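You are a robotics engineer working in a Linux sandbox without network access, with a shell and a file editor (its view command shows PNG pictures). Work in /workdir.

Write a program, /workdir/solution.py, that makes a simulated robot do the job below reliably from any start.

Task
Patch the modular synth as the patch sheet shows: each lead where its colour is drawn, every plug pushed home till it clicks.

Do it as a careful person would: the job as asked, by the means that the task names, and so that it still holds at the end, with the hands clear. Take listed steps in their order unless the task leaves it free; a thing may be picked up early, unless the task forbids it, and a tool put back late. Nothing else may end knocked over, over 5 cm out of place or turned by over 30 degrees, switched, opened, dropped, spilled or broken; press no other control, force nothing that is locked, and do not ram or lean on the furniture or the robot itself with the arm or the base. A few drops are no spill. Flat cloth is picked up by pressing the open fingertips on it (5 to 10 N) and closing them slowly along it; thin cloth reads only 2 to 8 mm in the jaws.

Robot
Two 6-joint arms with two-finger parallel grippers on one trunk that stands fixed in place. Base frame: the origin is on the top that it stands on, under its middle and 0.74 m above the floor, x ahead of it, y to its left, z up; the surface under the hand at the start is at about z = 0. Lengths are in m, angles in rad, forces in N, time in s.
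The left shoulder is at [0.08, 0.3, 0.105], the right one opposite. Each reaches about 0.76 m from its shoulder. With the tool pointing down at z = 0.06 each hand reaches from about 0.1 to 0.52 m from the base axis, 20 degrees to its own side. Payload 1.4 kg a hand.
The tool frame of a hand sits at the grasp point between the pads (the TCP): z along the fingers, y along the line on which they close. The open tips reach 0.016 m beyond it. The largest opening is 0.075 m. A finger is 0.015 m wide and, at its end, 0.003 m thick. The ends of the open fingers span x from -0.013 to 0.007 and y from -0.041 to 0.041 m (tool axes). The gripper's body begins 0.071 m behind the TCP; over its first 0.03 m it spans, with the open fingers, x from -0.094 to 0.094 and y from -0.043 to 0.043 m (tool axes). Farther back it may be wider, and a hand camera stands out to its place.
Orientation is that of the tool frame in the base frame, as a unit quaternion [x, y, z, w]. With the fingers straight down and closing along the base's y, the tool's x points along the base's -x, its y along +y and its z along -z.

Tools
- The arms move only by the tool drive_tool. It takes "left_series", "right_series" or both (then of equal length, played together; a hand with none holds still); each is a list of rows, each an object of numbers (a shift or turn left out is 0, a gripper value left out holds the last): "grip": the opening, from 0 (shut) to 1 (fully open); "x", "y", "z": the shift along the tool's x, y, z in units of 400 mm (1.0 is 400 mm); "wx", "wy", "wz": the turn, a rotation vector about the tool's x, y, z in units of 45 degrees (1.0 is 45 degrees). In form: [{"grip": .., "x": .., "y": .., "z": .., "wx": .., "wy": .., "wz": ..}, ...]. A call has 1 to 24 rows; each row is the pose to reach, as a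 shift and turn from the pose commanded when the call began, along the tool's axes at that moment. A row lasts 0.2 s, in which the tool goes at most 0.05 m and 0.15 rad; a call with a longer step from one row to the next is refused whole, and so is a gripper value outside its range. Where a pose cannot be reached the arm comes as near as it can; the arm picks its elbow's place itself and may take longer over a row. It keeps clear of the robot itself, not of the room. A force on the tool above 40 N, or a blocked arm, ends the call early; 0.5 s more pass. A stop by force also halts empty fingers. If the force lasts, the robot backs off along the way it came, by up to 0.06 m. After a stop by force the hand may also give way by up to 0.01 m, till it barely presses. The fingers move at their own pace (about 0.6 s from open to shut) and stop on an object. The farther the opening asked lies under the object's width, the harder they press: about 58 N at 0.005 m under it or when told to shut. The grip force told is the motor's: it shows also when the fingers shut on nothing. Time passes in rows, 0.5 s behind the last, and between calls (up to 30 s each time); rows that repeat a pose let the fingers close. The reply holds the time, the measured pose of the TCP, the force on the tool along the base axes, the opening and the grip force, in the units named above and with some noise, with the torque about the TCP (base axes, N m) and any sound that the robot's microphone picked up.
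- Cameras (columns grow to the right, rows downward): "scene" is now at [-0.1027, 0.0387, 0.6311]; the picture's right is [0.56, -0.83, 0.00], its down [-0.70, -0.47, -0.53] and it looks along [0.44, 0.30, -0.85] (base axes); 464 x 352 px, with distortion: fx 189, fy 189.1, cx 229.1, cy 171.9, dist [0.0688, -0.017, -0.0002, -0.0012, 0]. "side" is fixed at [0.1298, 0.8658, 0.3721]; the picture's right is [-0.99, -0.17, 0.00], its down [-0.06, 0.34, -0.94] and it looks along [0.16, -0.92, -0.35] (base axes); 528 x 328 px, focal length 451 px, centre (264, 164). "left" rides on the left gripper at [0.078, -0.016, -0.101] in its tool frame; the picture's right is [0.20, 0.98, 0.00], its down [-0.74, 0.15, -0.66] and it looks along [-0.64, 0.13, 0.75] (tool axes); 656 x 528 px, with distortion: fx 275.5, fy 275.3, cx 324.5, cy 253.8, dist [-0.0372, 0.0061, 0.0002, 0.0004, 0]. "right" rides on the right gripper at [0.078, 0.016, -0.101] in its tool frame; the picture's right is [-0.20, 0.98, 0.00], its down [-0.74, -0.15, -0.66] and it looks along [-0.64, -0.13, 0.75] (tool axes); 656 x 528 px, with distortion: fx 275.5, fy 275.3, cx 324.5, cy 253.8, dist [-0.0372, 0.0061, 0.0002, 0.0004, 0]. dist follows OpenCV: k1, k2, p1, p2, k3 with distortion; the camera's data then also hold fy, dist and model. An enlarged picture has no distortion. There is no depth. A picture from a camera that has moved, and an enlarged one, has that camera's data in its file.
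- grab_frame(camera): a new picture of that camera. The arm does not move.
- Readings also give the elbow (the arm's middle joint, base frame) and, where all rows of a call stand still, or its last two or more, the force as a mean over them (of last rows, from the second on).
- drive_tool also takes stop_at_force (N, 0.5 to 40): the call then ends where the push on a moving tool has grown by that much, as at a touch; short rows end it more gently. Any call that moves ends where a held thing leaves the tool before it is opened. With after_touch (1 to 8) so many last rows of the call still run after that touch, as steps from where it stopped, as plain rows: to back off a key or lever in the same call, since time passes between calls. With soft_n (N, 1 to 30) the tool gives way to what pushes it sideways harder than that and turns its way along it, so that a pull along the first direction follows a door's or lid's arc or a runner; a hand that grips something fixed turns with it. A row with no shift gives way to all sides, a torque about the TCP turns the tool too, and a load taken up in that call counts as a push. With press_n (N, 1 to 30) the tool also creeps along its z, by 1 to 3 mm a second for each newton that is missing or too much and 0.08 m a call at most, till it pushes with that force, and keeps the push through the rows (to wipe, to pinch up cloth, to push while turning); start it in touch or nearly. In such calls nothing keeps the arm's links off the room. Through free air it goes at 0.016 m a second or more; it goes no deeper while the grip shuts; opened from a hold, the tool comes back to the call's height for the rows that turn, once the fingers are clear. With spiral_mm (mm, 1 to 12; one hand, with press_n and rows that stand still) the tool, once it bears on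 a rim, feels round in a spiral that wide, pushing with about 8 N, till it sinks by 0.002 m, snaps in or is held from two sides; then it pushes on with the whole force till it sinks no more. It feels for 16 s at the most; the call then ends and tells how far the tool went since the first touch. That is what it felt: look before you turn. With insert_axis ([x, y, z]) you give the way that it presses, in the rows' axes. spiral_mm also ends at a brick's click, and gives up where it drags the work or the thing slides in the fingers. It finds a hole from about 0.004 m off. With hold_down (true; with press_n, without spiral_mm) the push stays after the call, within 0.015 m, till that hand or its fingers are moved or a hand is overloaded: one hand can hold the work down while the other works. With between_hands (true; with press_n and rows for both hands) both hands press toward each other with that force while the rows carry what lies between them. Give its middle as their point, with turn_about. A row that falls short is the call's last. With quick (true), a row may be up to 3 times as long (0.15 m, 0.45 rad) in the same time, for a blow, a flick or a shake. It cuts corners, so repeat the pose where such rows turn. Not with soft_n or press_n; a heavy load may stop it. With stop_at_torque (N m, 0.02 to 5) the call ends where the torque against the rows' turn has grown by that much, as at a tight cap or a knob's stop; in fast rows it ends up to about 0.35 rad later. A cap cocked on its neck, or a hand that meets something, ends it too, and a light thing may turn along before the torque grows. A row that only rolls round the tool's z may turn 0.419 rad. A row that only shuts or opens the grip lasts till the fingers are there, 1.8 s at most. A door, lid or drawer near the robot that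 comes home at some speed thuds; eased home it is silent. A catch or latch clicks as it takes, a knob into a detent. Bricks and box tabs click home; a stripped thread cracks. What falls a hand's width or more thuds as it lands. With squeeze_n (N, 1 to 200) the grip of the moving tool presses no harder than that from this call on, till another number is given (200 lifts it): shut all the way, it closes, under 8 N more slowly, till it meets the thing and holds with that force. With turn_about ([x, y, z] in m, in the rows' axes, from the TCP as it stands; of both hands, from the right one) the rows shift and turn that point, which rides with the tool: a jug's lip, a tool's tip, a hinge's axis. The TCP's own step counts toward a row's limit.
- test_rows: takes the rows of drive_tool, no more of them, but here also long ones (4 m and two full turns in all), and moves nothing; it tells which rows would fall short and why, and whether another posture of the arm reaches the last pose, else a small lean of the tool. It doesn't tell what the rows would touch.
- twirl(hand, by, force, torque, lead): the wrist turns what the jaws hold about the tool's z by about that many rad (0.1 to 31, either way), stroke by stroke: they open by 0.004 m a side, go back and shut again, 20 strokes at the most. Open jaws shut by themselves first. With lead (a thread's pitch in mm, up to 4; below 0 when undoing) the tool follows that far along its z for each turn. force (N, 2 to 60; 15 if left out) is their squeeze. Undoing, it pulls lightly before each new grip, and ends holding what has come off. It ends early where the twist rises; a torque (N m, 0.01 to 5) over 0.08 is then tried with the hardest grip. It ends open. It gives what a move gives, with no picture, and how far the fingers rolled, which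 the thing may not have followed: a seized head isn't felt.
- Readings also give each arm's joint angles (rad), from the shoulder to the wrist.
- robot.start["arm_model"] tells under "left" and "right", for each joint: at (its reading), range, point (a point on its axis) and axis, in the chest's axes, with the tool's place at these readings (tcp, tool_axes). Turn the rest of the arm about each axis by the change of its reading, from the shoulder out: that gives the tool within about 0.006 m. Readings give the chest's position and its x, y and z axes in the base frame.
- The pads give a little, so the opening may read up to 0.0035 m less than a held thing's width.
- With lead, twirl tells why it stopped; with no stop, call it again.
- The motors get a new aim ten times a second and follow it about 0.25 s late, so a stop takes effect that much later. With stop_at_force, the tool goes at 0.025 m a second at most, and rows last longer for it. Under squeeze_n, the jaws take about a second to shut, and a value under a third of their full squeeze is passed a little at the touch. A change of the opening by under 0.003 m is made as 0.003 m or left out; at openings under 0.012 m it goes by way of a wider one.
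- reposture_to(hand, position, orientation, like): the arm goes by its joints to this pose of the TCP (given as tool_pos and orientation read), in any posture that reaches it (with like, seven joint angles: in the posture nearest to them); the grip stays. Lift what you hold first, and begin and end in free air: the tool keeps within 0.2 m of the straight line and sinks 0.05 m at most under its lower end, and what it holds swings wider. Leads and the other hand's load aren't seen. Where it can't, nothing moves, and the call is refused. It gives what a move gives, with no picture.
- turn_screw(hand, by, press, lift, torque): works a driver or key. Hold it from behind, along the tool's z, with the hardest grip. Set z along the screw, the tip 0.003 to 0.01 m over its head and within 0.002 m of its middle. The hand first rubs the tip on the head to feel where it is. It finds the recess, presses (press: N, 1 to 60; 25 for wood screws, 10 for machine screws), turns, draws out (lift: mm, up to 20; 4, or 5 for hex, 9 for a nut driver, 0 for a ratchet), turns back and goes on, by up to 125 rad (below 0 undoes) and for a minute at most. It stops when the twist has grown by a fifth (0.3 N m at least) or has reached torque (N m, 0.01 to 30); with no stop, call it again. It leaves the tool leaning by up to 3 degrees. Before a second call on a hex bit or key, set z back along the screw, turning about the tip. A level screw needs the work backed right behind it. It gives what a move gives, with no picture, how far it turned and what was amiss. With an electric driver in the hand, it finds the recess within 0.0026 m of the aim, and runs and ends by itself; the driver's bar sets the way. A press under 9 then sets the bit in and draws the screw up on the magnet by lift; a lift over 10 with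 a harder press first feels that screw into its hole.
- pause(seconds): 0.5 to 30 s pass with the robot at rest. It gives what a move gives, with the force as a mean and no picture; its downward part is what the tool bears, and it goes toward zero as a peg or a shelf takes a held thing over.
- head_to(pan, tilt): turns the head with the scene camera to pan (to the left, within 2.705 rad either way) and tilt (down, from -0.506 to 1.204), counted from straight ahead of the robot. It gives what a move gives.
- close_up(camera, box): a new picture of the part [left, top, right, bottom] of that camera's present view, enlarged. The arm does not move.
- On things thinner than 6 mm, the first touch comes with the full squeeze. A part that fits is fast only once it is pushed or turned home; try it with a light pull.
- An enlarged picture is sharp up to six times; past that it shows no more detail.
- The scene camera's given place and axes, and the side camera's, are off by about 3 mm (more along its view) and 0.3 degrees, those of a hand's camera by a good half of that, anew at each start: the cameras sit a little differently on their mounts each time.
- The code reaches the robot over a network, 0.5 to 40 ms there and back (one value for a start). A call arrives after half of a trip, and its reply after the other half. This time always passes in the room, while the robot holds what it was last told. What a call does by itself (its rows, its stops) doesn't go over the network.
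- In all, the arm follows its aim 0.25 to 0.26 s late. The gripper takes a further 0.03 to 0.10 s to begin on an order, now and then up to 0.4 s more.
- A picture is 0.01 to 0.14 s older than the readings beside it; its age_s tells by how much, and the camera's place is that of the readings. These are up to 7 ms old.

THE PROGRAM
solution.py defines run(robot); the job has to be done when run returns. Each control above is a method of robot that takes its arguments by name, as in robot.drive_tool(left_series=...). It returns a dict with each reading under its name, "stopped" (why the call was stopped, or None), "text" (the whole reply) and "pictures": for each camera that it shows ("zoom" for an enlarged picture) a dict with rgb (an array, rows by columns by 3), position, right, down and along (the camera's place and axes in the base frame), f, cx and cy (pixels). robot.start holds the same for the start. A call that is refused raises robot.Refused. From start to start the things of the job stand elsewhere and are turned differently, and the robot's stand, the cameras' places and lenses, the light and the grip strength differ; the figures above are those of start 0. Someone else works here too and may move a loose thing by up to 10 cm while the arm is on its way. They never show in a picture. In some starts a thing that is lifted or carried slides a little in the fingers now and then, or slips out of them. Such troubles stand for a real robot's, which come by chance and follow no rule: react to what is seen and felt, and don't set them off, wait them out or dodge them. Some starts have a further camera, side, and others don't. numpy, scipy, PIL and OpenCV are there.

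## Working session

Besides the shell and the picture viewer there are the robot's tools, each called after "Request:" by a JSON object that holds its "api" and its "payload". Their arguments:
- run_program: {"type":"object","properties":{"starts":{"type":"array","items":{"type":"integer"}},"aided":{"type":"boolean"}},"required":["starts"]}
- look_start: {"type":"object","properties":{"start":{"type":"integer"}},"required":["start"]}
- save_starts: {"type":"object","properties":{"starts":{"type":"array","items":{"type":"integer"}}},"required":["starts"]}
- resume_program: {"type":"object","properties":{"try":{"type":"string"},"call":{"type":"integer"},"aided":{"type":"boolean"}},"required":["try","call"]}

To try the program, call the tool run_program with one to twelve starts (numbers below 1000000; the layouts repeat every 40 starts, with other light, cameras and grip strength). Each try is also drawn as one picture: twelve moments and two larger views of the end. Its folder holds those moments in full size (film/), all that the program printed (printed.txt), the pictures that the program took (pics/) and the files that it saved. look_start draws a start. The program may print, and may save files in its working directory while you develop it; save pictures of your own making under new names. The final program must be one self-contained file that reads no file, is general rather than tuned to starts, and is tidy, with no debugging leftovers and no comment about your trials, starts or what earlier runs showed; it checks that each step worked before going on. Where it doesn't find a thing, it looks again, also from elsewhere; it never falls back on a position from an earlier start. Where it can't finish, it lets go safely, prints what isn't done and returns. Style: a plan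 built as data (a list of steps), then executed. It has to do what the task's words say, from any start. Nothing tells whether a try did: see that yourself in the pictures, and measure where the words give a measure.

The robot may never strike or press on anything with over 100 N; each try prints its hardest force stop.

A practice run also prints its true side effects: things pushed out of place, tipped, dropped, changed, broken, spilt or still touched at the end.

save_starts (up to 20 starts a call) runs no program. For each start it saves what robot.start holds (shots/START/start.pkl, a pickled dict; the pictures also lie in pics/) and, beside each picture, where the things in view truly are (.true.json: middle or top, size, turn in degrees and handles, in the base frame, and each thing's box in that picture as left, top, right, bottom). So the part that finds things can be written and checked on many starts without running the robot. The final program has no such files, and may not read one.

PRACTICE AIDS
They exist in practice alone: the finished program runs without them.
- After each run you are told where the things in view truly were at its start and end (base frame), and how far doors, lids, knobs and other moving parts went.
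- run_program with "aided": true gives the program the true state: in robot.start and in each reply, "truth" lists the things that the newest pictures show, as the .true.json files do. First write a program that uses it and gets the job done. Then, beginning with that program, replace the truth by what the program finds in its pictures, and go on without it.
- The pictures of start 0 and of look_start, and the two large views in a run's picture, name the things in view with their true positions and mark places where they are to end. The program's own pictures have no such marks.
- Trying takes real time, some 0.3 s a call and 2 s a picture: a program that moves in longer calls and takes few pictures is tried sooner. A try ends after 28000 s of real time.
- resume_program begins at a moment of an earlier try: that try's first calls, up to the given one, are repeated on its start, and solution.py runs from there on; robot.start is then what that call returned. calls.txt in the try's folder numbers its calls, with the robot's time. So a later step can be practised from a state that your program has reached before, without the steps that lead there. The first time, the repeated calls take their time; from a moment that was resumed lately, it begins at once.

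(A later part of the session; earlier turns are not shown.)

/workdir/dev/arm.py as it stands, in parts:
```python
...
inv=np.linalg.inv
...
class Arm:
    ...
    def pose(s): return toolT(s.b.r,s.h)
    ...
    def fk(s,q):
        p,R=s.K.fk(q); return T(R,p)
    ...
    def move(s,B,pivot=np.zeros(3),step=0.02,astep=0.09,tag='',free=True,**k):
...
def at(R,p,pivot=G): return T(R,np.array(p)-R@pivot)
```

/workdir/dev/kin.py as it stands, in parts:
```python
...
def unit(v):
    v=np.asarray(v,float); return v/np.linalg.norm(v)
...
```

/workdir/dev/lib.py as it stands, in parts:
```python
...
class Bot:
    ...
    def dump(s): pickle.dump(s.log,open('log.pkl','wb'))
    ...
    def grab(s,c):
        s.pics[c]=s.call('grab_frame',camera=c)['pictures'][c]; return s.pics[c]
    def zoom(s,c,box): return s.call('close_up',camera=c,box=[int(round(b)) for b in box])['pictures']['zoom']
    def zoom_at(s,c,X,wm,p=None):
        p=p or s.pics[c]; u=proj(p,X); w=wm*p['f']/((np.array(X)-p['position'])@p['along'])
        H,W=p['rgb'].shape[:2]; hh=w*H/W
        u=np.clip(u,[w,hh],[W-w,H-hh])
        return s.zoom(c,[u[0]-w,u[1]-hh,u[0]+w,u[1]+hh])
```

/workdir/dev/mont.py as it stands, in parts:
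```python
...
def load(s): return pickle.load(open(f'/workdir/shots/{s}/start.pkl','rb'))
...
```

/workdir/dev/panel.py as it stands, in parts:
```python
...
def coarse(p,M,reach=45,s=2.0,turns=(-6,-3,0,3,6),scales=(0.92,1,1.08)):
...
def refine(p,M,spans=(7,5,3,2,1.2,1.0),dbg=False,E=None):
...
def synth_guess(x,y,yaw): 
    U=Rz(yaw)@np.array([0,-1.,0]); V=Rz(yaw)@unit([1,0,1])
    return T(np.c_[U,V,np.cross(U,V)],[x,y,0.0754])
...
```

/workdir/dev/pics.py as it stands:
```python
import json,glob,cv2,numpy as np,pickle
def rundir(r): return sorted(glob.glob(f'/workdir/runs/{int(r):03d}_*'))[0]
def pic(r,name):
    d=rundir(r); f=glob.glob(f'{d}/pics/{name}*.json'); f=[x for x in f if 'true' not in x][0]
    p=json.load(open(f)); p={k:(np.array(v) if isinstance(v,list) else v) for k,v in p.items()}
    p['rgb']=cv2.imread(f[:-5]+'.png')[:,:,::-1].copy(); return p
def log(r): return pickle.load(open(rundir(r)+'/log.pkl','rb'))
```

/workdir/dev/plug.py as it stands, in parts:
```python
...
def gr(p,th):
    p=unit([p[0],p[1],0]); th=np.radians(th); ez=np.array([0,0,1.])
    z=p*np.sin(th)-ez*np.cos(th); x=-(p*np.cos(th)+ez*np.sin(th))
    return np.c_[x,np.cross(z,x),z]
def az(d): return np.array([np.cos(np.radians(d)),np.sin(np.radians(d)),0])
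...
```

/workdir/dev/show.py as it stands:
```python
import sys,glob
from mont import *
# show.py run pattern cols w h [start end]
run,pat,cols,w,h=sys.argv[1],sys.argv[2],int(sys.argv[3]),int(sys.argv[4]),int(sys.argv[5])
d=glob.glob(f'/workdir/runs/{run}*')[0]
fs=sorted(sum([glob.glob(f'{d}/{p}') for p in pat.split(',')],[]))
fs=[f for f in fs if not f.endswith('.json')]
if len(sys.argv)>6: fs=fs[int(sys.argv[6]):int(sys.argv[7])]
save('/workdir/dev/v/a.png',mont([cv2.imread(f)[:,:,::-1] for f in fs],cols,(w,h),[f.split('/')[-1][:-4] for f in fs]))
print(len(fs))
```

View /workdir/dev/v/a.png

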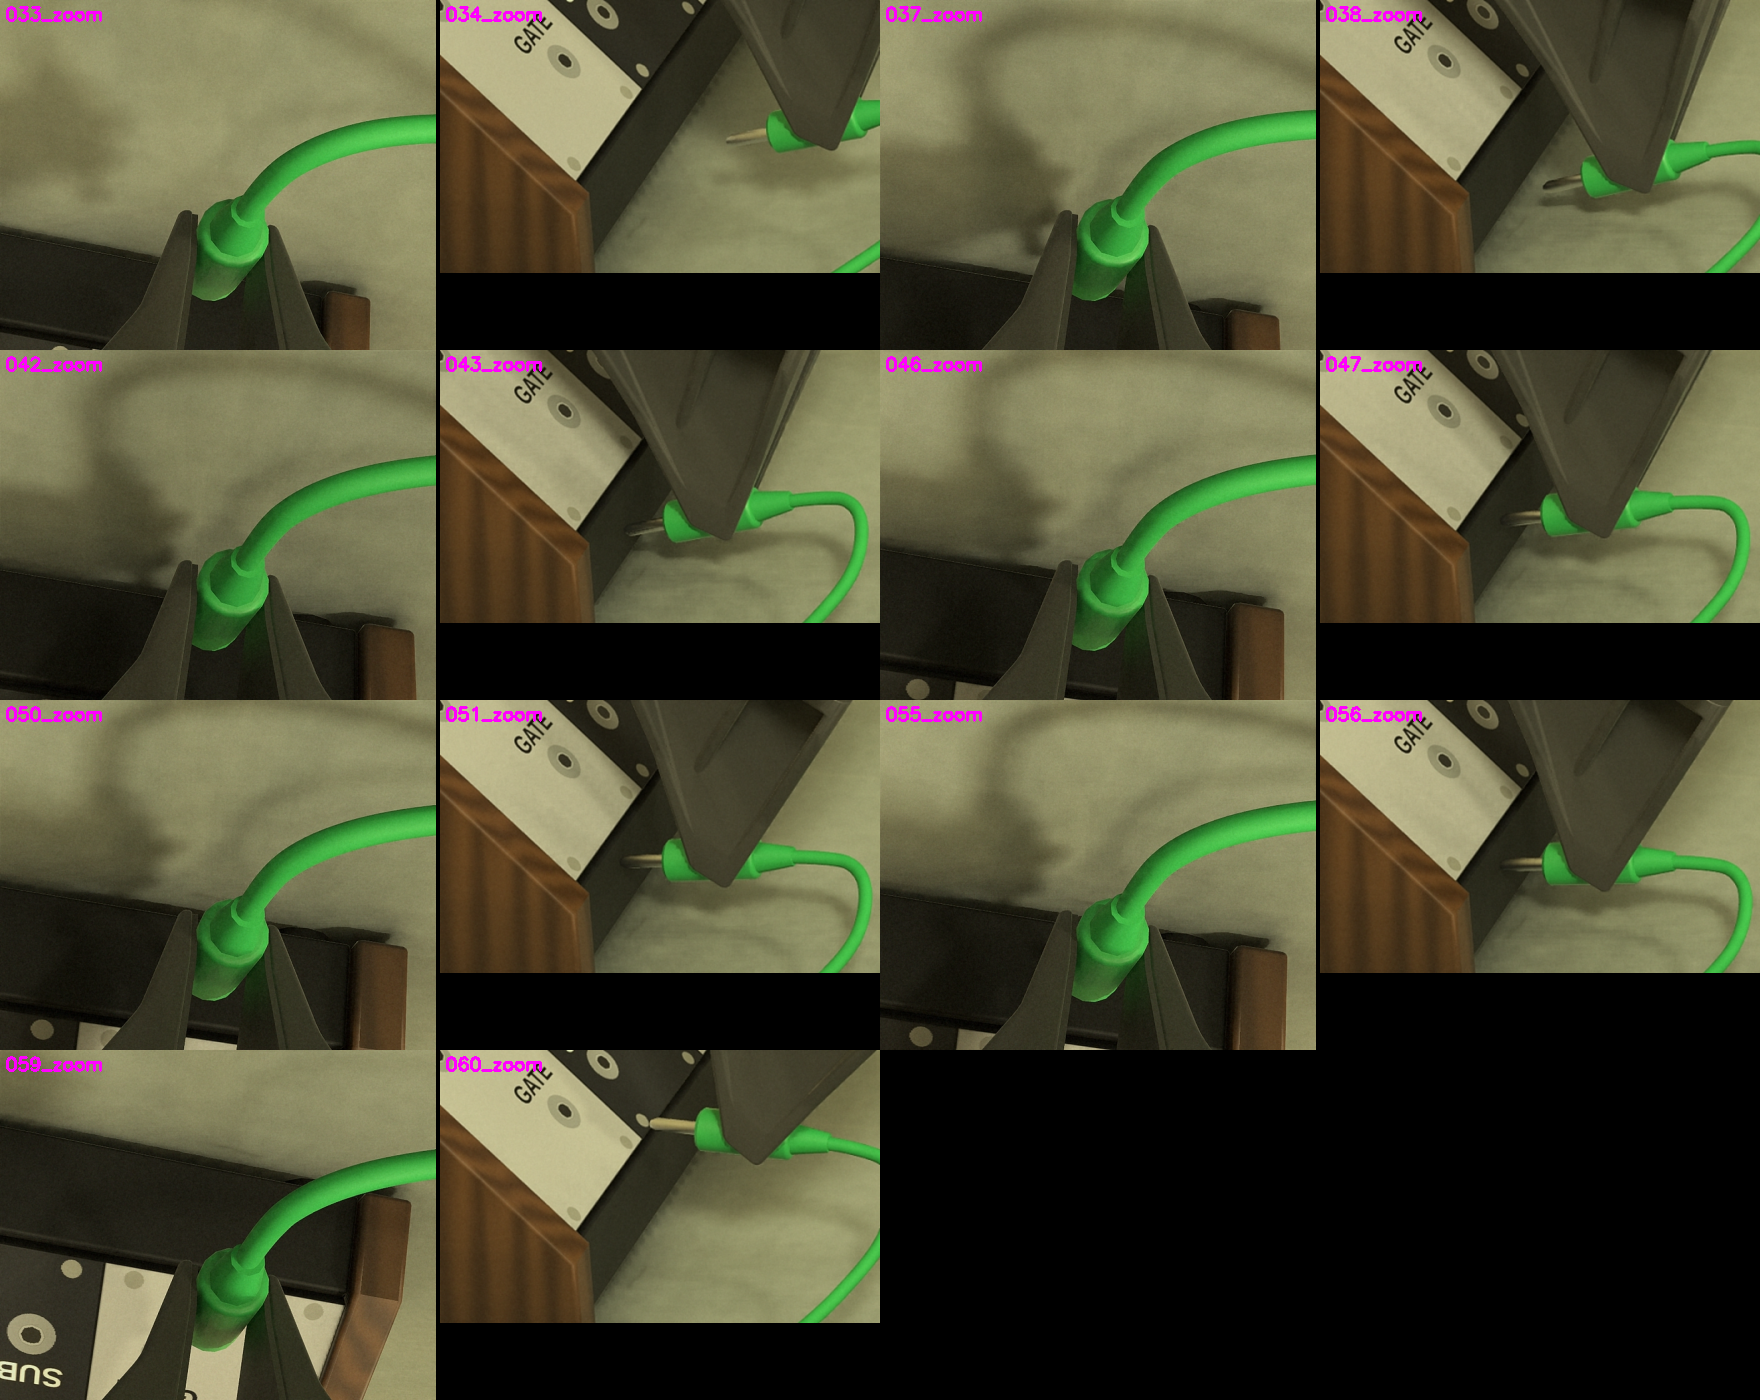

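```bash
cd /workdir/dev; cat > c7.py <<'EOF'
from arm import *
from pics import *
from mont import *
import re
K=Kin(load(0),'left')
for run in (11,14,17):
    L=log(run); U=[];Tq=[]
    for l in open(rundir(run)+'/printed.txt'):
        m=re.search(r'u \[([^\]]*)\] (\d+) ',l)
        if not m: continue
        u=np.array(m.group(1).split(),float); r=L[int(m.group(2))-1][2]
        q=np.array(r['left_joint angles'])[K.idx]; p,R,P,A=K.fk(q,True)
        F=np.array(r.get('left_mean force',r['left_ft_force'])); M=np.array(r['left_ft_torque'])
        tau=-(np.cross(A,p-P)@F+A@M); U.append(u); Tq.append(tau); print(u,tau.round(2),F)
    U=np.array(U);Tq=np.array(Tq)
    print(run,[np.polyfit(U[:,j]*1e-3,Tq[:,j],1).round(2) for j in range(6)])
EOF
python3 c7.py
```

```text
[ -0. -13. -19.  20.   0.  -0.] [ 0.14 -0.39 -0.07  0.32  0.21  0.01] [ 0.9  0.2 -2.1]
[-11.  23.  14. -38. -19. -10.] [ 0.15  0.18  0.17 -0.09 -0.25  0.07] [0.9 0.4 1. ]
[ -8.  30.   8. -24. -18. -12.] [-0.04  0.12  0.07 -0.14 -0.08  0.05] [ 0.   -0.21  0.89]
[ -9.  28.  -3. -22. -19.  -5.] [ 0.13  0.04 -0.19 -0.23 -0.05  0.02] [-0.38  0.61  0.67]
[ -8.  27.   9. -28. -18. -15.] [-0.18  0.49  0.38 -0.11 -0.14 -0.01] [-0.17 -0.78  2.1 ]
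[ -8.  34.  13. -39. -18. -15.] [-0.28  0.94  0.65 -0.27 -0.32 -0.01] [-0.35 -1.12  4.15]
[ -9.  43.  12. -44. -24. -14.] [-0.46  1.15  0.75 -0.43 -0.39  0.03] [-0.8  -1.65  5.41]
[-19.  -5.   6. -37. -54. -25.] [-0.38  0.41  0.9   0.32 -0.16  0.08] [ 1.38 -1.83  1.31]
[-20.  -4.   5. -17. -25. -18.] [-0.38  0.17  0.81  0.5   0.06  0.08] [ 1.65 -2.    0.19]
[-18.  -3. -30.  26. -23. -19.] [-0.18 -0.39 -0.43  0.01  0.15 -0.02] [-0.49 -0.63 -1.77]
[-18.  30. -29.  27. -21. -18.] [-0.12 -0.27 -0.72 -0.35  0.08 -0.07] [-1.82 -0.09 -0.92]
[-13.   3. -32.  35. -16. -12.] [ 0.07 -0.5  -0.73 -0.19  0.03 -0.05] [-0.7  0.4 -2. ]
11 [array([16.83,  0.07]), array([16.65, -0.1 ]), array([26.72,  0.24]), array([ 0.65, -0.05]), array([5.09, 0.04]), array([-0.49,  0.01])]
[  0. -13. -19.  20.   0.   0.] [ 0.07 -0.46 -0.34  0.14 -0.15  0.  ] [ 0.4  0.1 -2.2]
[  6.  26. -19.  21.  33.  20.] [ 0.11 -0.41 -1.11 -0.6   0.05 -0.1 ] [-2.4  1.1 -1.5]
[  1.  29. -14.  25.  27.  23.] [ 0.78 -0.09 -0.83 -0.46  0.01 -0.08] [-0.9  3.3  0. ]
[ -9.  39.  10. -18.  22.  21.] [-0.02  0.23 -0.05 -0.29 -0.06  0.06] [-0.6  0.2  1.5]
[-11.  40.   9. -13.  20.  17.] [-0.05  0.25  0.15 -0.11 -0.12  0.  ] [-0.11 -0.22  1.21]
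[-9. 32. 15.  4. 21. 18.] [ 0.03  0.1  -0.09 -0.15 -0.01 -0.02] [-0.52  0.22  0.66]
[-10.  30.  18. -25.  21.  13.] [-0.14  0.11  0.07 -0.11 -0.01  0.07] [-0.19 -0.37  0.76]
[-13.  37.  12. -26.  17.  11.] [-0.11  0.36  0.3  -0.12 -0.13  0.04] [ 0.09 -0.54  1.73]
[-12.  37.  16. -37.   8.  12.] [-0.12  0.53  0.24 -0.3  -0.19  0.03] [-0.44 -0.33  2.68]
[-12.  46.  17. -45. -19.   3.] [-0.12  0.91  0.59 -0.32 -0.44  0.01] [ 0.03 -0.55  4.15]
[-16.  -5.  20. -40. -35.  -8.] [-0.33  0.44  0.78  0.22 -0.19  0.05] [ 0.95 -1.55  1.54]
[-20. -19.  26. -31.  -7. -12.] [-0.44  0.23  0.84  0.48  0.1   0.1 ] [ 1.47 -2.08  0.44]
[-16. -21.  22.  14.  -3. -10.] [-0.34  0.16  0.61  0.5   0.17  0.07] [ 1.18 -1.61 -0.2 ]
[-16. -15. -17.  17.  -0.  -5.] [-0.15 -0.35 -0.3   0.11  0.07  0.02] [-0.01 -0.56 -1.76]
[ -7. -16. -11.  16.   4.  -0.] [ 0.   -0.21  0.04  0.26 -0.04  0.03] [ 0.9 -0.3 -1.1]
14 [array([30.2 ,  0.24]), array([6.83, 0.02]), array([28.16, -0.1 ]), array([-0.11, -0.05]), array([ 3.04, -0.09]), array([-2.67,  0.04])]
[ -8.  15. -23. -22.  16. -14.] [-0.1  -0.35 -0.86 -0.57  0.11 -0.03] [-2.   -0.06 -0.44]
[ -7. -21.  11. -33.  18. -12.] [-0.29  0.21  0.83  0.5   0.21 -0.05] [ 2.13 -1.31  0.4 ]
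[  6. -22.   7. -56.  19. -14.] [ 0.07 -0.02  0.38  0.26 -0.02  0.01] [ 1.57  0.   -0.13]
[  6. -20.   4. -69.  17. -15.] [ 0.13 -0.04  0.16  0.09 -0.04  0.02] [ 0.88  0.34 -0.05]
[ -6.  15. -41. -72.  16. -13.] [-0.28 -0.38 -2.05 -1.43  0.17 -0.04] [-6.56  0.02  0.24]
[  8. -12.  11. -23.  13.  10.] [ 0.06  0.22  0.76  0.46 -0.04  0.  ] [ 1.99 -0.13  0.56]
17 [array([21.53, -0.07]), array([-12.28,  -0.15]), array([51.2 ,  0.13]), array([13.92,  0.52]), array([10.39, -0.11]), array([ 0.62, -0.01])]
```

```bash
cd /workdir; cat > solution.py <<'EOF'
import sys; sys.path.insert(0,'/workdir/dev')
from arm import *
from mont import load
def run(robot):
    b=Bot(robot); st=load(0); a=Arm(b,st); a.aim=a.q()+np.array([-11,13,14,-28,-16,-15])*1e-3
    b.grab('side')
    def fit():
        p=b.grab('left'); M,sc=coarse(p,synth_guess(0.431,0.143,0.9)); M,good=refine(p,M)
        S=M@inv(synth_guess(0,0,0)); print('   G in synth',(app(inv(S)@a.pose(),G)*1000).round(1),round(good.mean(),2))
        b.zoom('left',[250,135,400,256]); b.zoom_at('side',[0.39,0.248,0.06],0.1)
        return S
    S=fit()
    for th,x,z in ((20,-82,20),(20,-66,25),(20,-61,28),(20,-57,31),(38,-59,34),(45,-85,45)):
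        a.move(S@at(gr(az(0),th),[x*MM,0.105,z*MM]),pivot=G,step=0.003,astep=0.03,hold=3,free=False); S=fit()
    b.dump()
EOF
```

```text
(no output)
```

Request:
{"api": "resume_program", "payload": {"try": "runs/016_start0", "call": 20}}

```text
start 0: the program ran to its end; ended at 54 s after 28 calls; force stops 0; side effects: modular green lead b is still touched; picture: runs/018_start0/film.png
truly, at the start (base frame, m): yellow synth lead middle [0.24, 0.356, 0.004]; yellow patch plug middle [0.201, 0.257, 0.006], turned -11.0 degrees; yellow patch plug middle [0.237, 0.252, 0.006], turned -9.0 degrees; red synth lead middle [0.263, -0.039, 0.009]; red patch plug middle [0.219, 0.056, 0.006], turned -7.0 degrees; red patch plug middle [0.256, 0.067, 0.006], turned -173.0 degrees; blue synth lead middle [0.252, 0.047, 0.003]; blue patch plug middle [0.249, 0.153, 0.006], turned 6.0 degrees; blue patch plug middle [0.287, 0.147, 0.006], turned 69.0 degrees; green synth lead middle [0.288, 0.379, 0.003]; green patch plug middle [0.287, 0.274, 0.006], turned -172.0 degrees; green patch plug middle [0.325, 0.279, 0.006], turned 15.0 degrees; sequencer knob middle [0.446, 0.255, 0.103], turned to 141.3 degrees (shut 0.0, open 270.0); oscillator knob middle [0.448, 0.199, 0.103], turned to 0.0 degrees (shut 0.0, open 270.0); black piano key middle [0.448, -0.27, 0.014], turned -89.0 degrees; black piano key middle [0.443, -0.229, 0.014], turned -90.0 degrees
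truly, at the end (base frame, m): yellow synth lead middle [0.263, 0.333, 0.003]; yellow patch plug middle [0.196, 0.258, 0.006], turned 151.0 degrees; yellow patch plug middle [0.222, 0.232, 0.006], turned 146.0 degrees; red synth lead middle [0.263, -0.039, 0.009]; red patch plug middle [0.219, 0.056, 0.006], turned -7.0 degrees; red patch plug middle [0.256, 0.067, 0.006], turned -173.0 degrees; blue synth lead middle [0.252, 0.047, 0.003]; blue patch plug middle [0.249, 0.153, 0.006], turned 6.0 degrees; blue patch plug middle [0.287, 0.147, 0.006], turned 69.0 degrees; green synth lead middle [0.304, 0.316, 0.016]; green patch plug middle [0.268, 0.227, 0.006], turned 177.0 degrees; green patch plug middle [0.347, 0.246, 0.045], turned -131.0 degrees; black piano key middle [0.448, -0.27, 0.014], turned -89.0 degrees; sequencer knob middle [0.446, 0.255, 0.103], turned to 141.3 degrees (shut 0.0, open 270.0); oscillator knob middle [0.448, 0.199, 0.103], turned to 0.0 degrees (shut 0.0, open 270.0); black piano key middle [0.443, -0.229, 0.014], turned -90.0 degrees
truly, parts that move: sequencer knob turns from 0 (shut) to 270 (open) degrees: 141.3 at the start, 141.3 to 141.3 on the way, 141.3 at the end; oscillator knob turns from 0 (shut) to 270 (open) degrees: 0 at the start, 0 to 0 on the way, 0 at the end
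   G in synth [-102.9  104.3   35.7] 0.3
   err [-0.8  0.1 -0.6] [-4. -5.  0.] u [ -7.  18. -30. -16.  17. -13.] 5  t 39.6 [0.342  0.2485 0.0269] z [ 0.314  0.023 -0.949] F [-2.14, 0.04, -0.51] w 0.011 4.6 q [0.202, 0.012, 0.0, 2.206, 0.616, 1.658, 0.187] 
   G in synth [-83.8 104.4  18.4] 0.29
   err [-6.7  0.1 -1.4] [ 2. 13. -4.] u [-11.  22. -35.  12.  15. -12.] 9  t 42.2 [0.3533 0.249  0.0316] z [ 0.299  0.03  -0.954] F [-3.22, -0.54, -0.61] w 0.011 4.8 q [0.195, 0.059, 0.0, 2.135, 0.654, 1.66, 0.175] 
   G in synth [-72.6 104.6  22.9] 0.29
   err [-11.3  -0.5  -2.6] [-2. 37. -9.] u [-12.  17. -33.  -8.  -4. -10.] 13  t 44.5 [0.3536 0.2488 0.0336] z [ 0.274  0.024 -0.962] F [-3.71, -0.19, -1.31] w 0.011 5.3 q [0.19, 0.08, 0.0, 2.101, 0.691, 1.646, 0.166] 
   G in synth [-72.7 104.8  24.7] 0.3
   err [-14.4   0.6  -5. ] [ 7. 43. -6.] u [-14.  19. -44. -53.  15. -13.] 17  t 47.0 [0.3547 0.2494 0.0343] z [ 0.268  0.03  -0.963] F [-5.76, -0.59, -0.89] w 0.011 4.8 q [0.188, 0.089, 0.0, 2.087, 0.705, 1.649, 0.164] 
   G in synth [-72.1 105.   25.2] 0.3
   err [-14.    1.   -9.9] [11. 65. -3.] u [  2. -24.   6. -75.  15. -15.] 21  t 50.6 [0.3499 0.2503 0.0315] z [ 0.536  0.032 -0.844] F [0.32, -0.57, 0.66] w 0.011 5.0 q [0.232, -0.162, 0.0, 2.41, 0.346, 1.726, 0.171] 
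   G in synth [-74.1 108.   25.2] 0.32
   err [-0.2  0.1 -0.7] [-4.  1.  3.] u [ 10. -14.  11. -25.  17.   9.] 25  t 53.5 [0.3374 0.2468 0.0497] z [ 0.684  0.026 -0.729] F [1.91, -0.08, 0.57] w 0.011 5.4 q [0.29, -0.386, 0.0, 2.576, 0.223, 1.794, 0.199] 
   G in synth [-85.3 104.4  46.3] 0.33
```

```bash
cd /workdir; cd dev; python3 show.py 018 'pics/*zoom*' 4 440 330 2 14
```

```text
12
```

View /workdir/dev/v/a.png

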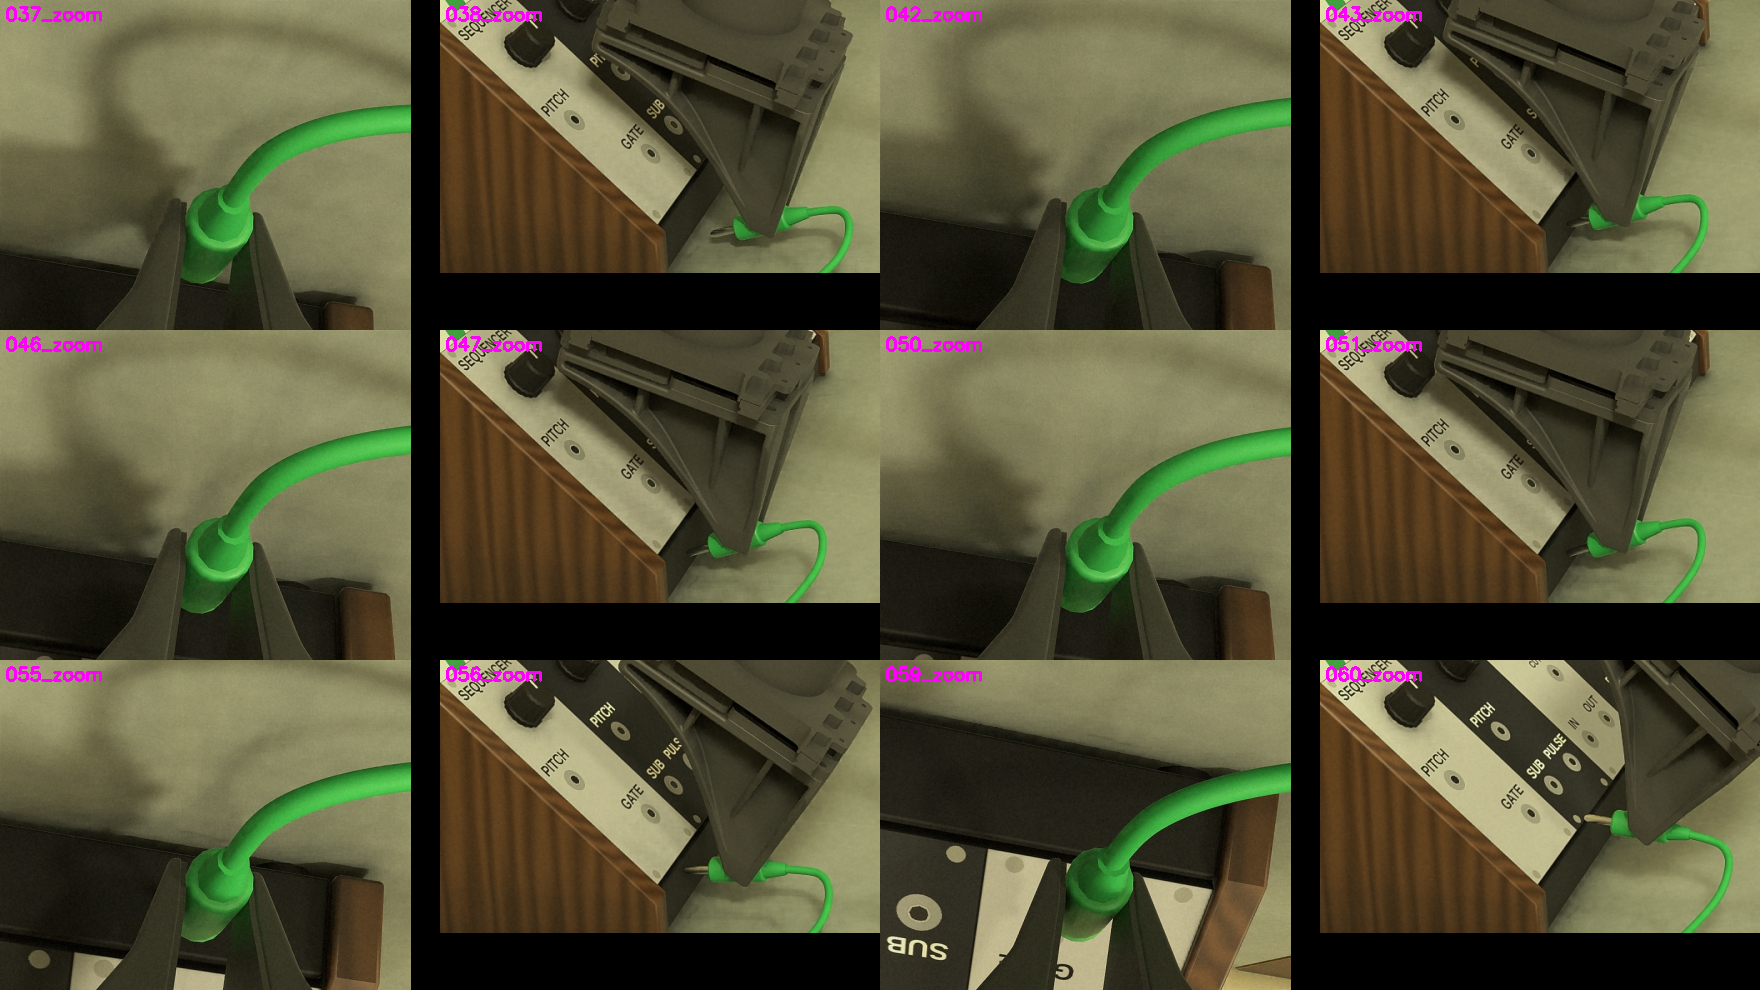

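```bash
cd /workdir/dev; cat > k2.py <<'EOF'
from arm import *
from mont import load
st=load(0); KL=Kin(st,'left'); KR=Kin(st,'right')
print(KL.lim.T, KL.pt, KR.lim.T)
def tool(z,x):
    z=unit(z); x=unit(x-z*(x@z)); return np.c_[x,np.cross(z,x),z]
def dirn(a,e): return az(a)*np.cos(np.radians(e))+np.array([0,0,np.sin(np.radians(e))])
def show(tag,K,R,g):
    M=at(R,g); best=None
    for q0 in (K.at,K.at+[0,-0.5,0.7,-1.5,0,0]):
        q,e,m=K.ik(M[:3,3],R,q0)
        if best is None or (e<1e-3 and m.min()>best[2].min()): best=(q,e,m)
    q,e,m=best; P=K.fk(q,True)[2]
    print(tag,q.round(2),'e%.4f'%e,'margin',m.min().round(2),m.argmin(),'elbow',P[2].round(2),'j4',P[3].round(2),'j5',P[4].round(2))
ez=np.array([0,0,1.])
for ym in (0.05,0.12,0.19):
  for xm,zm in ((0.28,0.13),):
    M=np.array([xm,ym,zm]); fa=np.degrees(np.arctan2(ym-0.3,xm-0.08)); print('--',M,fa)
    d=az(fa-80)
    show('L1 A',KL,gr(d,38),M-d*0.017); show('L1 B',KL,tool(-ez,d),M-d*0.017)
    for s in (1,-1): show('R1 %d'%s,KR,tool(-d,s*np.cross(ez,d)),M+d*0.008)
    for a2,e2 in ((-90,0),(-75,0),(-60,0),(-75,-20),(-60,-20)):
        d=dirn(a2,e2); print(a2,e2)
        show('  L2',KL,tool(d,-ez),M-d*0.017)
        for s in (1,-1): show('  R2 %d'%s,KR,tool(-d,s*np.cross(ez,d)),M+d*0.008)
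EOF
python3 k2.py
```

```text
[[-2.5831 -1.5359  0.0349 -1.5359  0.0349 -2.0595]
 [ 3.0194  2.0595  3.0543  1.5359  3.1067  2.0595]] [[0.0599 0.3    0.0642]
 [0.0799 0.2998 0.1051]
 [0.1868 0.2988 0.3465]
 [0.4386 0.2964 0.3608]
 [0.4795 0.296  0.2876]
 [0.4407 0.2958 0.2515]] [[-2.5831 -1.5359  0.0349 -1.5359  0.0349 -2.0595]
 [ 3.0194  2.0595  3.0543  1.5359  3.1067  2.0595]]
-- [0.28 0.05 0.13] -51.34019174590991
L1 A [ 0.58  0.27  1.49  1.49  0.92 -1.75] e0.0000 margin 0.04 3 elbow [0.14 0.25 0.36] j4 [0.35 0.11 0.37] j5 [0.37 0.1  0.29]
L1 B [0.66 0.23 1.5  1.41 1.57 1.51] e0.0000 margin 0.13 3 elbow [0.12 0.25 0.36] j4 [0.32 0.1  0.38] j5 [0.35 0.07 0.31]
R1 1 [ 1.32  0.22  2.77 -1.42  2.04 -1.57] e0.0000 margin 0.12 3 elbow [ 0.08 -0.23  0.36] j4 [ 0.1  -0.13  0.13] j5 [ 0.12 -0.06  0.17]
R1 -1 [ 0.94  0.15  2.87 -1.45  1.66  1.57] e0.0000 margin 0.08 3 elbow [ 0.1  -0.25  0.37] j4 [ 0.15 -0.18  0.13] j5 [ 0.19 -0.12  0.17]
-90 0
  L2 [ 0.24 -0.12  2.79 -1.1   0.24 -0.  ] e0.0000 margin 0.21 4 elbow [0.05 0.3  0.37] j4 [0.21 0.26 0.18] j5 [0.28 0.25 0.22]
  R2 1 [ 0.75  0.19  2.81 -1.43  0.75 -1.57] e0.0000 margin 0.11 3 elbow [ 0.11 -0.25  0.36] j4 [ 0.18 -0.19  0.13] j5 [ 0.23 -0.14  0.17]
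  R2 -1 [ 0.55  0.37  2.5  -1.31  0.55  1.57] e0.0000 margin 0.23 3 elbow [ 0.16 -0.24  0.35] j4 [ 0.26 -0.18  0.13] j5 [ 0.33 -0.14  0.17]
-75 0
  L2 [ 0.35 -0.37  2.95 -1.01  0.61 -0.  ] e0.0000 margin 0.11 2 elbow [-0.01  0.33  0.35] j4 [0.16 0.26 0.18] j5 [0.23 0.24 0.22]
  R2 1 [ 0.61  0.28  2.66 -1.38  0.35 -1.57] e0.0000 margin 0.16 3 elbow [ 0.14 -0.25  0.36] j4 [ 0.22 -0.18  0.13] j5 [ 0.28 -0.14  0.17]
  R2 -1 [ 0.53  0.49  2.29 -1.21  0.26  1.57] e0.0000 margin 0.23 4 elbow [ 0.19 -0.23  0.34] j4 [ 0.31 -0.16  0.13] j5 [ 0.37 -0.12  0.17]
-60 0
  L2 [ 0.58 -0.63  3.04 -0.84  1.11 -0.  ] e0.0000 margin 0.01 2 elbow [-0.05  0.37  0.32] j4 [0.12 0.26 0.18] j5 [0.18 0.22 0.22]
  R2 1 [ 0.54  0.39  2.47 -1.3   0.02 -1.57] e0.0000 margin -0.01 4 elbow [ 0.16 -0.24  0.35] j4 [ 0.27 -0.17  0.13] j5 [ 0.33 -0.13  0.17]
  R2 -1 [ 0.54  0.61  2.05 -1.09  0.02  1.57] e0.0000 margin -0.02 4 elbow [ 0.21 -0.21  0.32] j4 [ 0.35 -0.13  0.13] j5 [ 0.41 -0.09  0.17]
-75 -20
  L2 [ 0.46 -0.53  2.57  0.03  0.79 -0.37] e0.0000 margin 0.49 2 elbow [-0.04  0.35  0.33] j4 [0.18 0.24 0.28] j5 [0.25 0.2  0.27]
  R2 1 [ 0.65  0.91  2.49 -2.59  0.52 -0.88] e0.0000 margin -1.05 3 elbow [ 0.24 -0.16  0.27] j4 [ 0.24 -0.16  0.02] j5 [ 0.26 -0.15  0.09]
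  R2 -1 [ 0.56  1.    2.08 -2.4   0.45  2.42] e0.0000 margin -0.86 3 elbow [ 0.27 -0.17  0.25] j4 [ 0.33 -0.13  0.01] j5 [ 0.34 -0.12  0.09]
-60 -20
  L2 [ 0.66 -0.68  2.66 -0.04  1.2  -0.14] e0.0000 margin 0.39 2 elbow [-0.06  0.39  0.31] j4 [0.14 0.24 0.27] j5 [0.21 0.19 0.28]
  R2 1 [ 0.58  1.04  2.1  -2.99  0.35 -0.16] e0.0000 margin -1.45 3 elbow [ 0.27 -0.16  0.24] j4 [ 0.32 -0.13 -0.01] j5 [ 0.3  -0.15  0.07]
  R2 -1 [ 0.57  0.83  1.6   0.84 -0.35 -0.13] e0.0000 margin -0.39 4 elbow [ 0.24 -0.18  0.28] j4 [ 0.41 -0.07  0.14] j5 [ 0.44 -0.06  0.06]
-- [0.28 0.12 0.13] -41.98721249581666
L1 A [ 0.37  0.1   1.7   1.49  0.92 -1.81] e0.0000 margin 0.04 3 elbow [0.1  0.28 0.37] j4 [0.34 0.19 0.37] j5 [0.36 0.18 0.29]
L1 B [0.46 0.04 1.71 1.38 1.57 1.48] e0.0000 margin 0.15 3 elbow [0.09 0.29 0.37] j4 [0.31 0.17 0.38] j5 [0.35 0.16 0.31]
R1 1 [ 1.29  0.34  2.56 -1.33  1.85 -1.57] e0.0000 margin 0.2 3 elbow [ 0.09 -0.2   0.35] j4 [ 0.12 -0.08  0.13] j5 [ 0.14 -0.01  0.17]
R1 -1 [ 0.98  0.31  2.61 -1.35  1.54  1.57] e0.0000 margin 0.18 3 elbow [ 0.12 -0.22  0.36] j4 [ 0.18 -0.12  0.13] j5 [ 0.22 -0.06  0.17]
-90 0
  L2 [-0.07 -0.15  2.81 -1.1  -0.07  0.  ] e0.0000 margin -0.1 4 elbow [0.04 0.3  0.37] j4 [0.21 0.31 0.18] j5 [0.28 0.32 0.22]
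  R2 1 [ 0.93  0.32  2.59 -1.35  0.93 -1.57] e0.0000 margin 0.19 3 elbow [ 0.12 -0.22  0.36] j4 [ 0.19 -0.13  0.13] j5 [ 0.23 -0.07  0.17]
  R2 -1 [ 0.72  0.47  2.32 -1.22  0.72  1.57] e0.0000 margin 0.31 3 elbow [ 0.17 -0.21  0.34] j4 [ 0.27 -0.12  0.13] j5 [ 0.33 -0.07  0.17]
-75 0
  L2 [-0.05 -0.44  2.98 -0.97  0.21 -0.  ] e0.0000 margin 0.08 2 elbow [-0.03  0.3   0.34] j4 [0.16 0.3  0.18] j5 [0.23 0.31 0.22]
  R2 1 [ 0.79  0.39  2.47 -1.29  0.53 -1.57] e0.0000 margin 0.24 3 elbow [ 0.14 -0.21  0.35] j4 [ 0.23 -0.12  0.13] j5 [ 0.28 -0.07  0.17]
  R2 -1 [ 0.68  0.59  2.1  -1.12  0.42  1.57] e0.0000 margin 0.38 4 elbow [ 0.19 -0.2   0.32] j4 [ 0.31 -0.09  0.13] j5 [ 0.37 -0.05  0.17]
-60 0
  L2 [ 0.09 -0.88  3.09 -0.63  0.61 -0.  ] e0.0000 margin -0.03 2 elbow [-0.12  0.32  0.27] j4 [0.11 0.3  0.18] j5 [0.18 0.29 0.22]
  R2 1 [ 0.71  0.49  2.29 -1.21  0.19 -1.57] e0.0000 margin 0.15 4 elbow [ 0.17 -0.21  0.34] j4 [ 0.28 -0.11  0.13] j5 [ 0.33 -0.06  0.17]
  R2 -1 [ 0.67  0.72  1.85 -1.    0.15  1.57] e0.0000 margin 0.11 4 elbow [ 0.21 -0.18  0.3 ] j4 [ 0.36 -0.06  0.13] j5 [ 0.41 -0.02  0.17]
-75 -20
  L2 [ 0.1  -0.58  2.52  0.43  0.5  -0.73] e0.0000 margin 0.46 4 elbow [-0.06  0.31  0.33] j4 [0.19 0.29 0.29] j5 [0.26 0.28 0.27]
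  R2 1 [ 0.82  0.88  2.34 -2.25  0.65 -1.07] e0.0000 margin -0.71 3 elbow [ 0.21 -0.14  0.27] j4 [ 0.24 -0.11  0.02] j5 [ 0.27 -0.08  0.1 ]
  R2 -1 [ 0.7   1.    1.94 -2.08  0.56  2.2 ] e0.0000 margin -0.54 3 elbow [ 0.25 -0.14  0.25] j4 [ 0.33 -0.07  0.02] j5 [ 0.35 -0.05  0.1 ]
-60 -20
  L2 [ 0.25 -0.84  2.68  0.21  0.83 -0.34] e0.0000 margin 0.37 2 elbow [-0.11  0.34  0.28] j4 [0.13 0.28 0.27] j5 [0.21 0.26 0.28]
  R2 1 [ 0.74  1.03  2.04 -2.52  0.41 -0.57] e0.0000 margin -0.99 3 elbow [ 0.24 -0.13  0.24] j4 [ 0.3  -0.08  0.  ] j5 [ 0.3  -0.08  0.09]
  R2 -1 [ 0.7   1.08  1.13  1.38 -0.39 -0.48] e0.0000 margin -0.42 4 elbow [ 0.25 -0.14  0.23] j4 [0.43 0.01 0.13] j5 [0.43 0.01 0.05]
-- [0.28 0.19 0.13] -28.810793742973058
L1 A [ 0.1  -0.03  1.83  1.52  0.93 -1.86] e0.0000 margin 0.02 3 elbow [0.07 0.3  0.37] j4 [0.32 0.27 0.37] j5 [0.35 0.27 0.29]
L1 B [ 0.21 -0.1   1.85  1.39  1.57  1.45] e0.0000 margin 0.15 3 elbow [0.05 0.3  0.37] j4 [0.3  0.25 0.38] j5 [0.34 0.24 0.31]
R1 1 [ 1.23  0.46  2.35 -1.24  1.56 -1.57] e0.0000 margin 0.3 3 elbow [ 0.11 -0.17  0.34] j4 [ 0.15 -0.04  0.13] j5 [0.18 0.03 0.17]
R1 -1 [ 0.97  0.49  2.29 -1.21  1.3   1.57] e0.0000 margin 0.33 3 elbow [ 0.14 -0.18  0.34] j4 [ 0.22 -0.06  0.13] j5 [ 0.26 -0.    0.17]
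-90 0
  L2 [-0.37 -0.08  2.76 -1.11 -0.37  0.  ] e0.0000 margin -0.4 4 elbow [0.06 0.3  0.37] j4 [0.21 0.36 0.18] j5 [0.28 0.39 0.22]
  R2 1 [ 1.05  0.46  2.34 -1.23  1.05 -1.57] e0.0000 margin 0.3 3 elbow [ 0.13 -0.18  0.34] j4 [ 0.2  -0.06  0.13] j5 [0.23 0.   0.17]
  R2 -1 [ 0.85  0.6   2.09 -1.12  0.85  1.57] e0.0000 margin 0.42 3 elbow [ 0.17 -0.17  0.32] j4 [ 0.28 -0.05  0.13] j5 [0.33 0.   0.17]
-75 0
  L2 [-0.43 -0.33  2.93 -1.03 -0.17  0.  ] e0.0000 margin -0.21 4 elbow [0.   0.27 0.36] j4 [0.16 0.35 0.18] j5 [0.23 0.38 0.22]
  R2 1 [ 0.93  0.52  2.24 -1.18  0.66 -1.57] e0.0000 margin 0.35 3 elbow [ 0.15 -0.18  0.33] j4 [ 0.24 -0.06  0.13] j5 [ 0.28 -0.    0.17]
  R2 -1 [ 0.8   0.71  1.86 -1.01  0.54  1.57] e0.0000 margin 0.49 5 elbow [ 0.19 -0.16  0.3 ] j4 [ 0.32 -0.03  0.13] j5 [0.37 0.02 0.17]
-60 0
  L2 [-0.45 -0.74  3.06 -0.76  0.07 -0.  ] e0.0000 margin -0.01 2 elbow [-0.08  0.23  0.3 ] j4 [0.12 0.33 0.18] j5 [0.18 0.36 0.22]
  R2 1 [ 0.84  0.61  2.06 -1.1   0.32 -1.57] e0.0000 margin 0.28 4 elbow [ 0.17 -0.17  0.32] j4 [ 0.28 -0.05  0.13] j5 [0.33 0.01 0.17]
  R2 -1 [ 0.78  0.86  1.58 -0.87  0.26  1.57] e0.0000 margin 0.22 4 elbow [ 0.22 -0.14  0.28] j4 [ 0.36 -0.    0.13] j5 [0.41 0.05 0.17]
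-75 -20
  L2 [-0.29 -0.3   2.29  1.23  0.35 -1.64] e0.0000 margin 0.31 3 elbow [0.   0.28 0.36] j4 [0.24 0.35 0.31] j5 [0.27 0.36 0.24]
  R2 1 [ 0.95  0.91  2.12 -1.98  0.76 -1.18] e0.0000 margin -0.45 3 elbow [ 0.19 -0.11  0.27] j4 [ 0.24 -0.04  0.03] j5 [ 0.27 -0.01  0.1 ]
  R2 -1 [ 0.82  1.07  1.71 -1.81  0.65  2.07] e0.0000 margin -0.28 3 elbow [ 0.23 -0.12  0.23] j4 [ 0.33 -0.01  0.02] j5 [0.35 0.02 0.1 ]
-60 -20
  L2 [-0.25 -0.73  2.55  0.69  0.44 -0.89] e0.0000 margin 0.4 4 elbow [-0.09  0.26  0.3 ] j4 [0.15 0.32 0.3 ] j5 [0.23 0.34 0.26]
  R2 1 [ 0.87  1.05  1.86 -2.16  0.48 -0.81] e0.0000 margin -0.63 3 elbow [ 0.22 -0.11  0.24] j4 [ 0.3  -0.02  0.01] j5 [ 0.31 -0.01  0.09]
  R2 -1 [ 0.8   1.28  1.29 -1.92  0.44  2.44] e0.0000 margin -0.38 5 elbow [ 0.25 -0.1   0.18] j4 [0.38 0.03 0.01] j5 [0.39 0.04 0.09]
```

```bash
cd /workdir/dev; cat > k3.py <<'EOF'
exec(open('k2.py').read().split("ez=np")[0].replace("print(KL.lim.T, KL.pt, KR.lim.T)",""))
ez=np.array([0,0,1.])
def mg(K,R,g):
    M=at(R,g); best=-9
    for q0 in (K.at,K.at+[0,-0.5,0.7,-1.5,0,0]):
        q,e,m=K.ik(M[:3,3],R,q0)
        if e<1e-3: best=max(best,m.min())
    return best
for M in ([0.30,0.08,0.13],[0.32,0.08,0.13],[0.32,0.08,0.15],[0.30,0.11,0.13],[0.33,0.05,0.14],[0.33,0.10,0.14]):
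    M=np.array(M); print(M)
    for a1 in (-100,-110,-120,-130):
        d=az(a1); print('  ',a1,'A',[round(mg(KL,gr(d,t),M-d*0.017),2) for t in (38,)],'B',round(mg(KL,tool(-ez,d),M-d*0.017),2),'R',round(mg(KR,tool(-d,-np.cross(ez,d)),M+d*0.008),2))
    for a2,e2 in ((-90,0),(-80,0),(-70,0),(-80,-8),(-70,-8)):
        d=dirn(a2,e2); print('  ',a2,e2,'L2',round(mg(KL,tool(d,-ez),M-d*0.017),2),round(mg(KL,tool(d,-ez),M-d*0.03+[0,0,0.05]),2),'R2',round(mg(KR,tool(-d,-np.cross(ez,d)),M+d*0.008),2))
EOF
python3 k3.py
```

```text
[0.3  0.08 0.13]
   -100 A [np.float64(0.42)] B 0.1 R 0.23
   -110 A [np.float64(0.28)] B 0.14 R 0.19
   -120 A [np.float64(0.12)] B 0.14 R 0.15
   -130 A [np.float64(-0.02)] B 0.13 R 0.14
   -90 0 L2 0.07 0.01 R2 0.29
   -80 0 L2 0.2 0.21 R2 0.36
   -70 0 L2 0.1 0.23 R2 0.18
   -80 -8 L2 0.34 0.28 R2 -0.15
   -70 -8 L2 0.25 0.42 R2 -0.3
[0.32 0.08 0.13]
   -100 A [np.float64(0.4)] B 0.14 R 0.27
   -110 A [np.float64(0.24)] B 0.13 R 0.22
   -120 A [np.float64(0.08)] B 0.12 R 0.18
   -130 A [np.float64(-0.07)] B 0.11 R 0.16
   -90 0 L2 0.06 0.01 R2 0.33
   -80 0 L2 0.26 0.21 R2 0.33
   -70 0 L2 0.16 0.28 R2 0.16
   -80 -8 L2 0.32 0.27 R2 -0.12
   -70 -8 L2 0.3 0.46 R2 -0.3
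[0.32 0.08 0.15]
   -100 A [np.float64(0.32)] B 0.06 R 0.36
   -110 A [np.float64(0.16)] B 0.05 R 0.32
   -120 A [np.float64(0.0)] B 0.04 R 0.29
   -130 A [np.float64(-0.15)] B 0.03 R 0.27
   -90 0 L2 0.06 0.01 R2 0.41
   -80 0 L2 0.26 0.21 R2 0.33
   -70 0 L2 0.21 0.35 R2 0.16
   -80 -8 L2 0.32 0.27 R2 -0.06
   -70 -8 L2 0.36 0.5 R2 -0.25
[0.3  0.11 0.13]
   -100 A [np.float64(0.35)] B 0.15 R 0.27
   -110 A [np.float64(0.2)] B 0.15 R 0.22
   -120 A [np.float64(0.06)] B 0.15 R 0.19
   -130 A [np.float64(-0.07)] B 0.14 R 0.18
   -90 0 L2 -0.06 -0.11 R2 0.33
   -80 0 L2 0.13 0.07 R2 0.4
   -70 0 L2 0.09 0.23 R2 0.24
   -80 -8 L2 0.21 0.16 R2 -0.05
   -70 -8 L2 0.26 0.35 R2 -0.14
[0.33 0.05 0.14]
   -100 A [np.float64(0.4)] B 0.07 R 0.3
   -110 A [np.float64(0.24)] B 0.07 R 0.25
   -120 A [np.float64(0.07)] B 0.05 R 0.22
   -130 A [np.float64(-0.1)] B 0.03 R 0.2
   -90 0 L2 0.16 0.12 R2 0.36
   -80 0 L2 0.34 0.33 R2 0.26
   -70 0 L2 0.24 0.35 R2 0.08
   -80 -8 L2 0.43 0.38 R2 -0.2
   -70 -8 L2 0.37 0.52 R2 -0.22
[0.33 0.1  0.14]
   -100 A [np.float64(0.3)] B 0.1 R 0.35
   -110 A [np.float64(0.14)] B 0.09 R 0.3
   -120 A [np.float64(-0.01)] B 0.08 R 0.27
   -130 A [np.float64(-0.16)] B 0.07 R 0.25
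   -90 0 L2 -0.02 -0.07 R2 0.41
   -80 0 L2 0.17 0.12 R2 0.36
   -70 0 L2 0.21 0.33 R2 0.18
   -80 -8 L2 0.24 0.2 R2 -0.02
   -70 -8 L2 0.36 0.4 R2 -0.16
```

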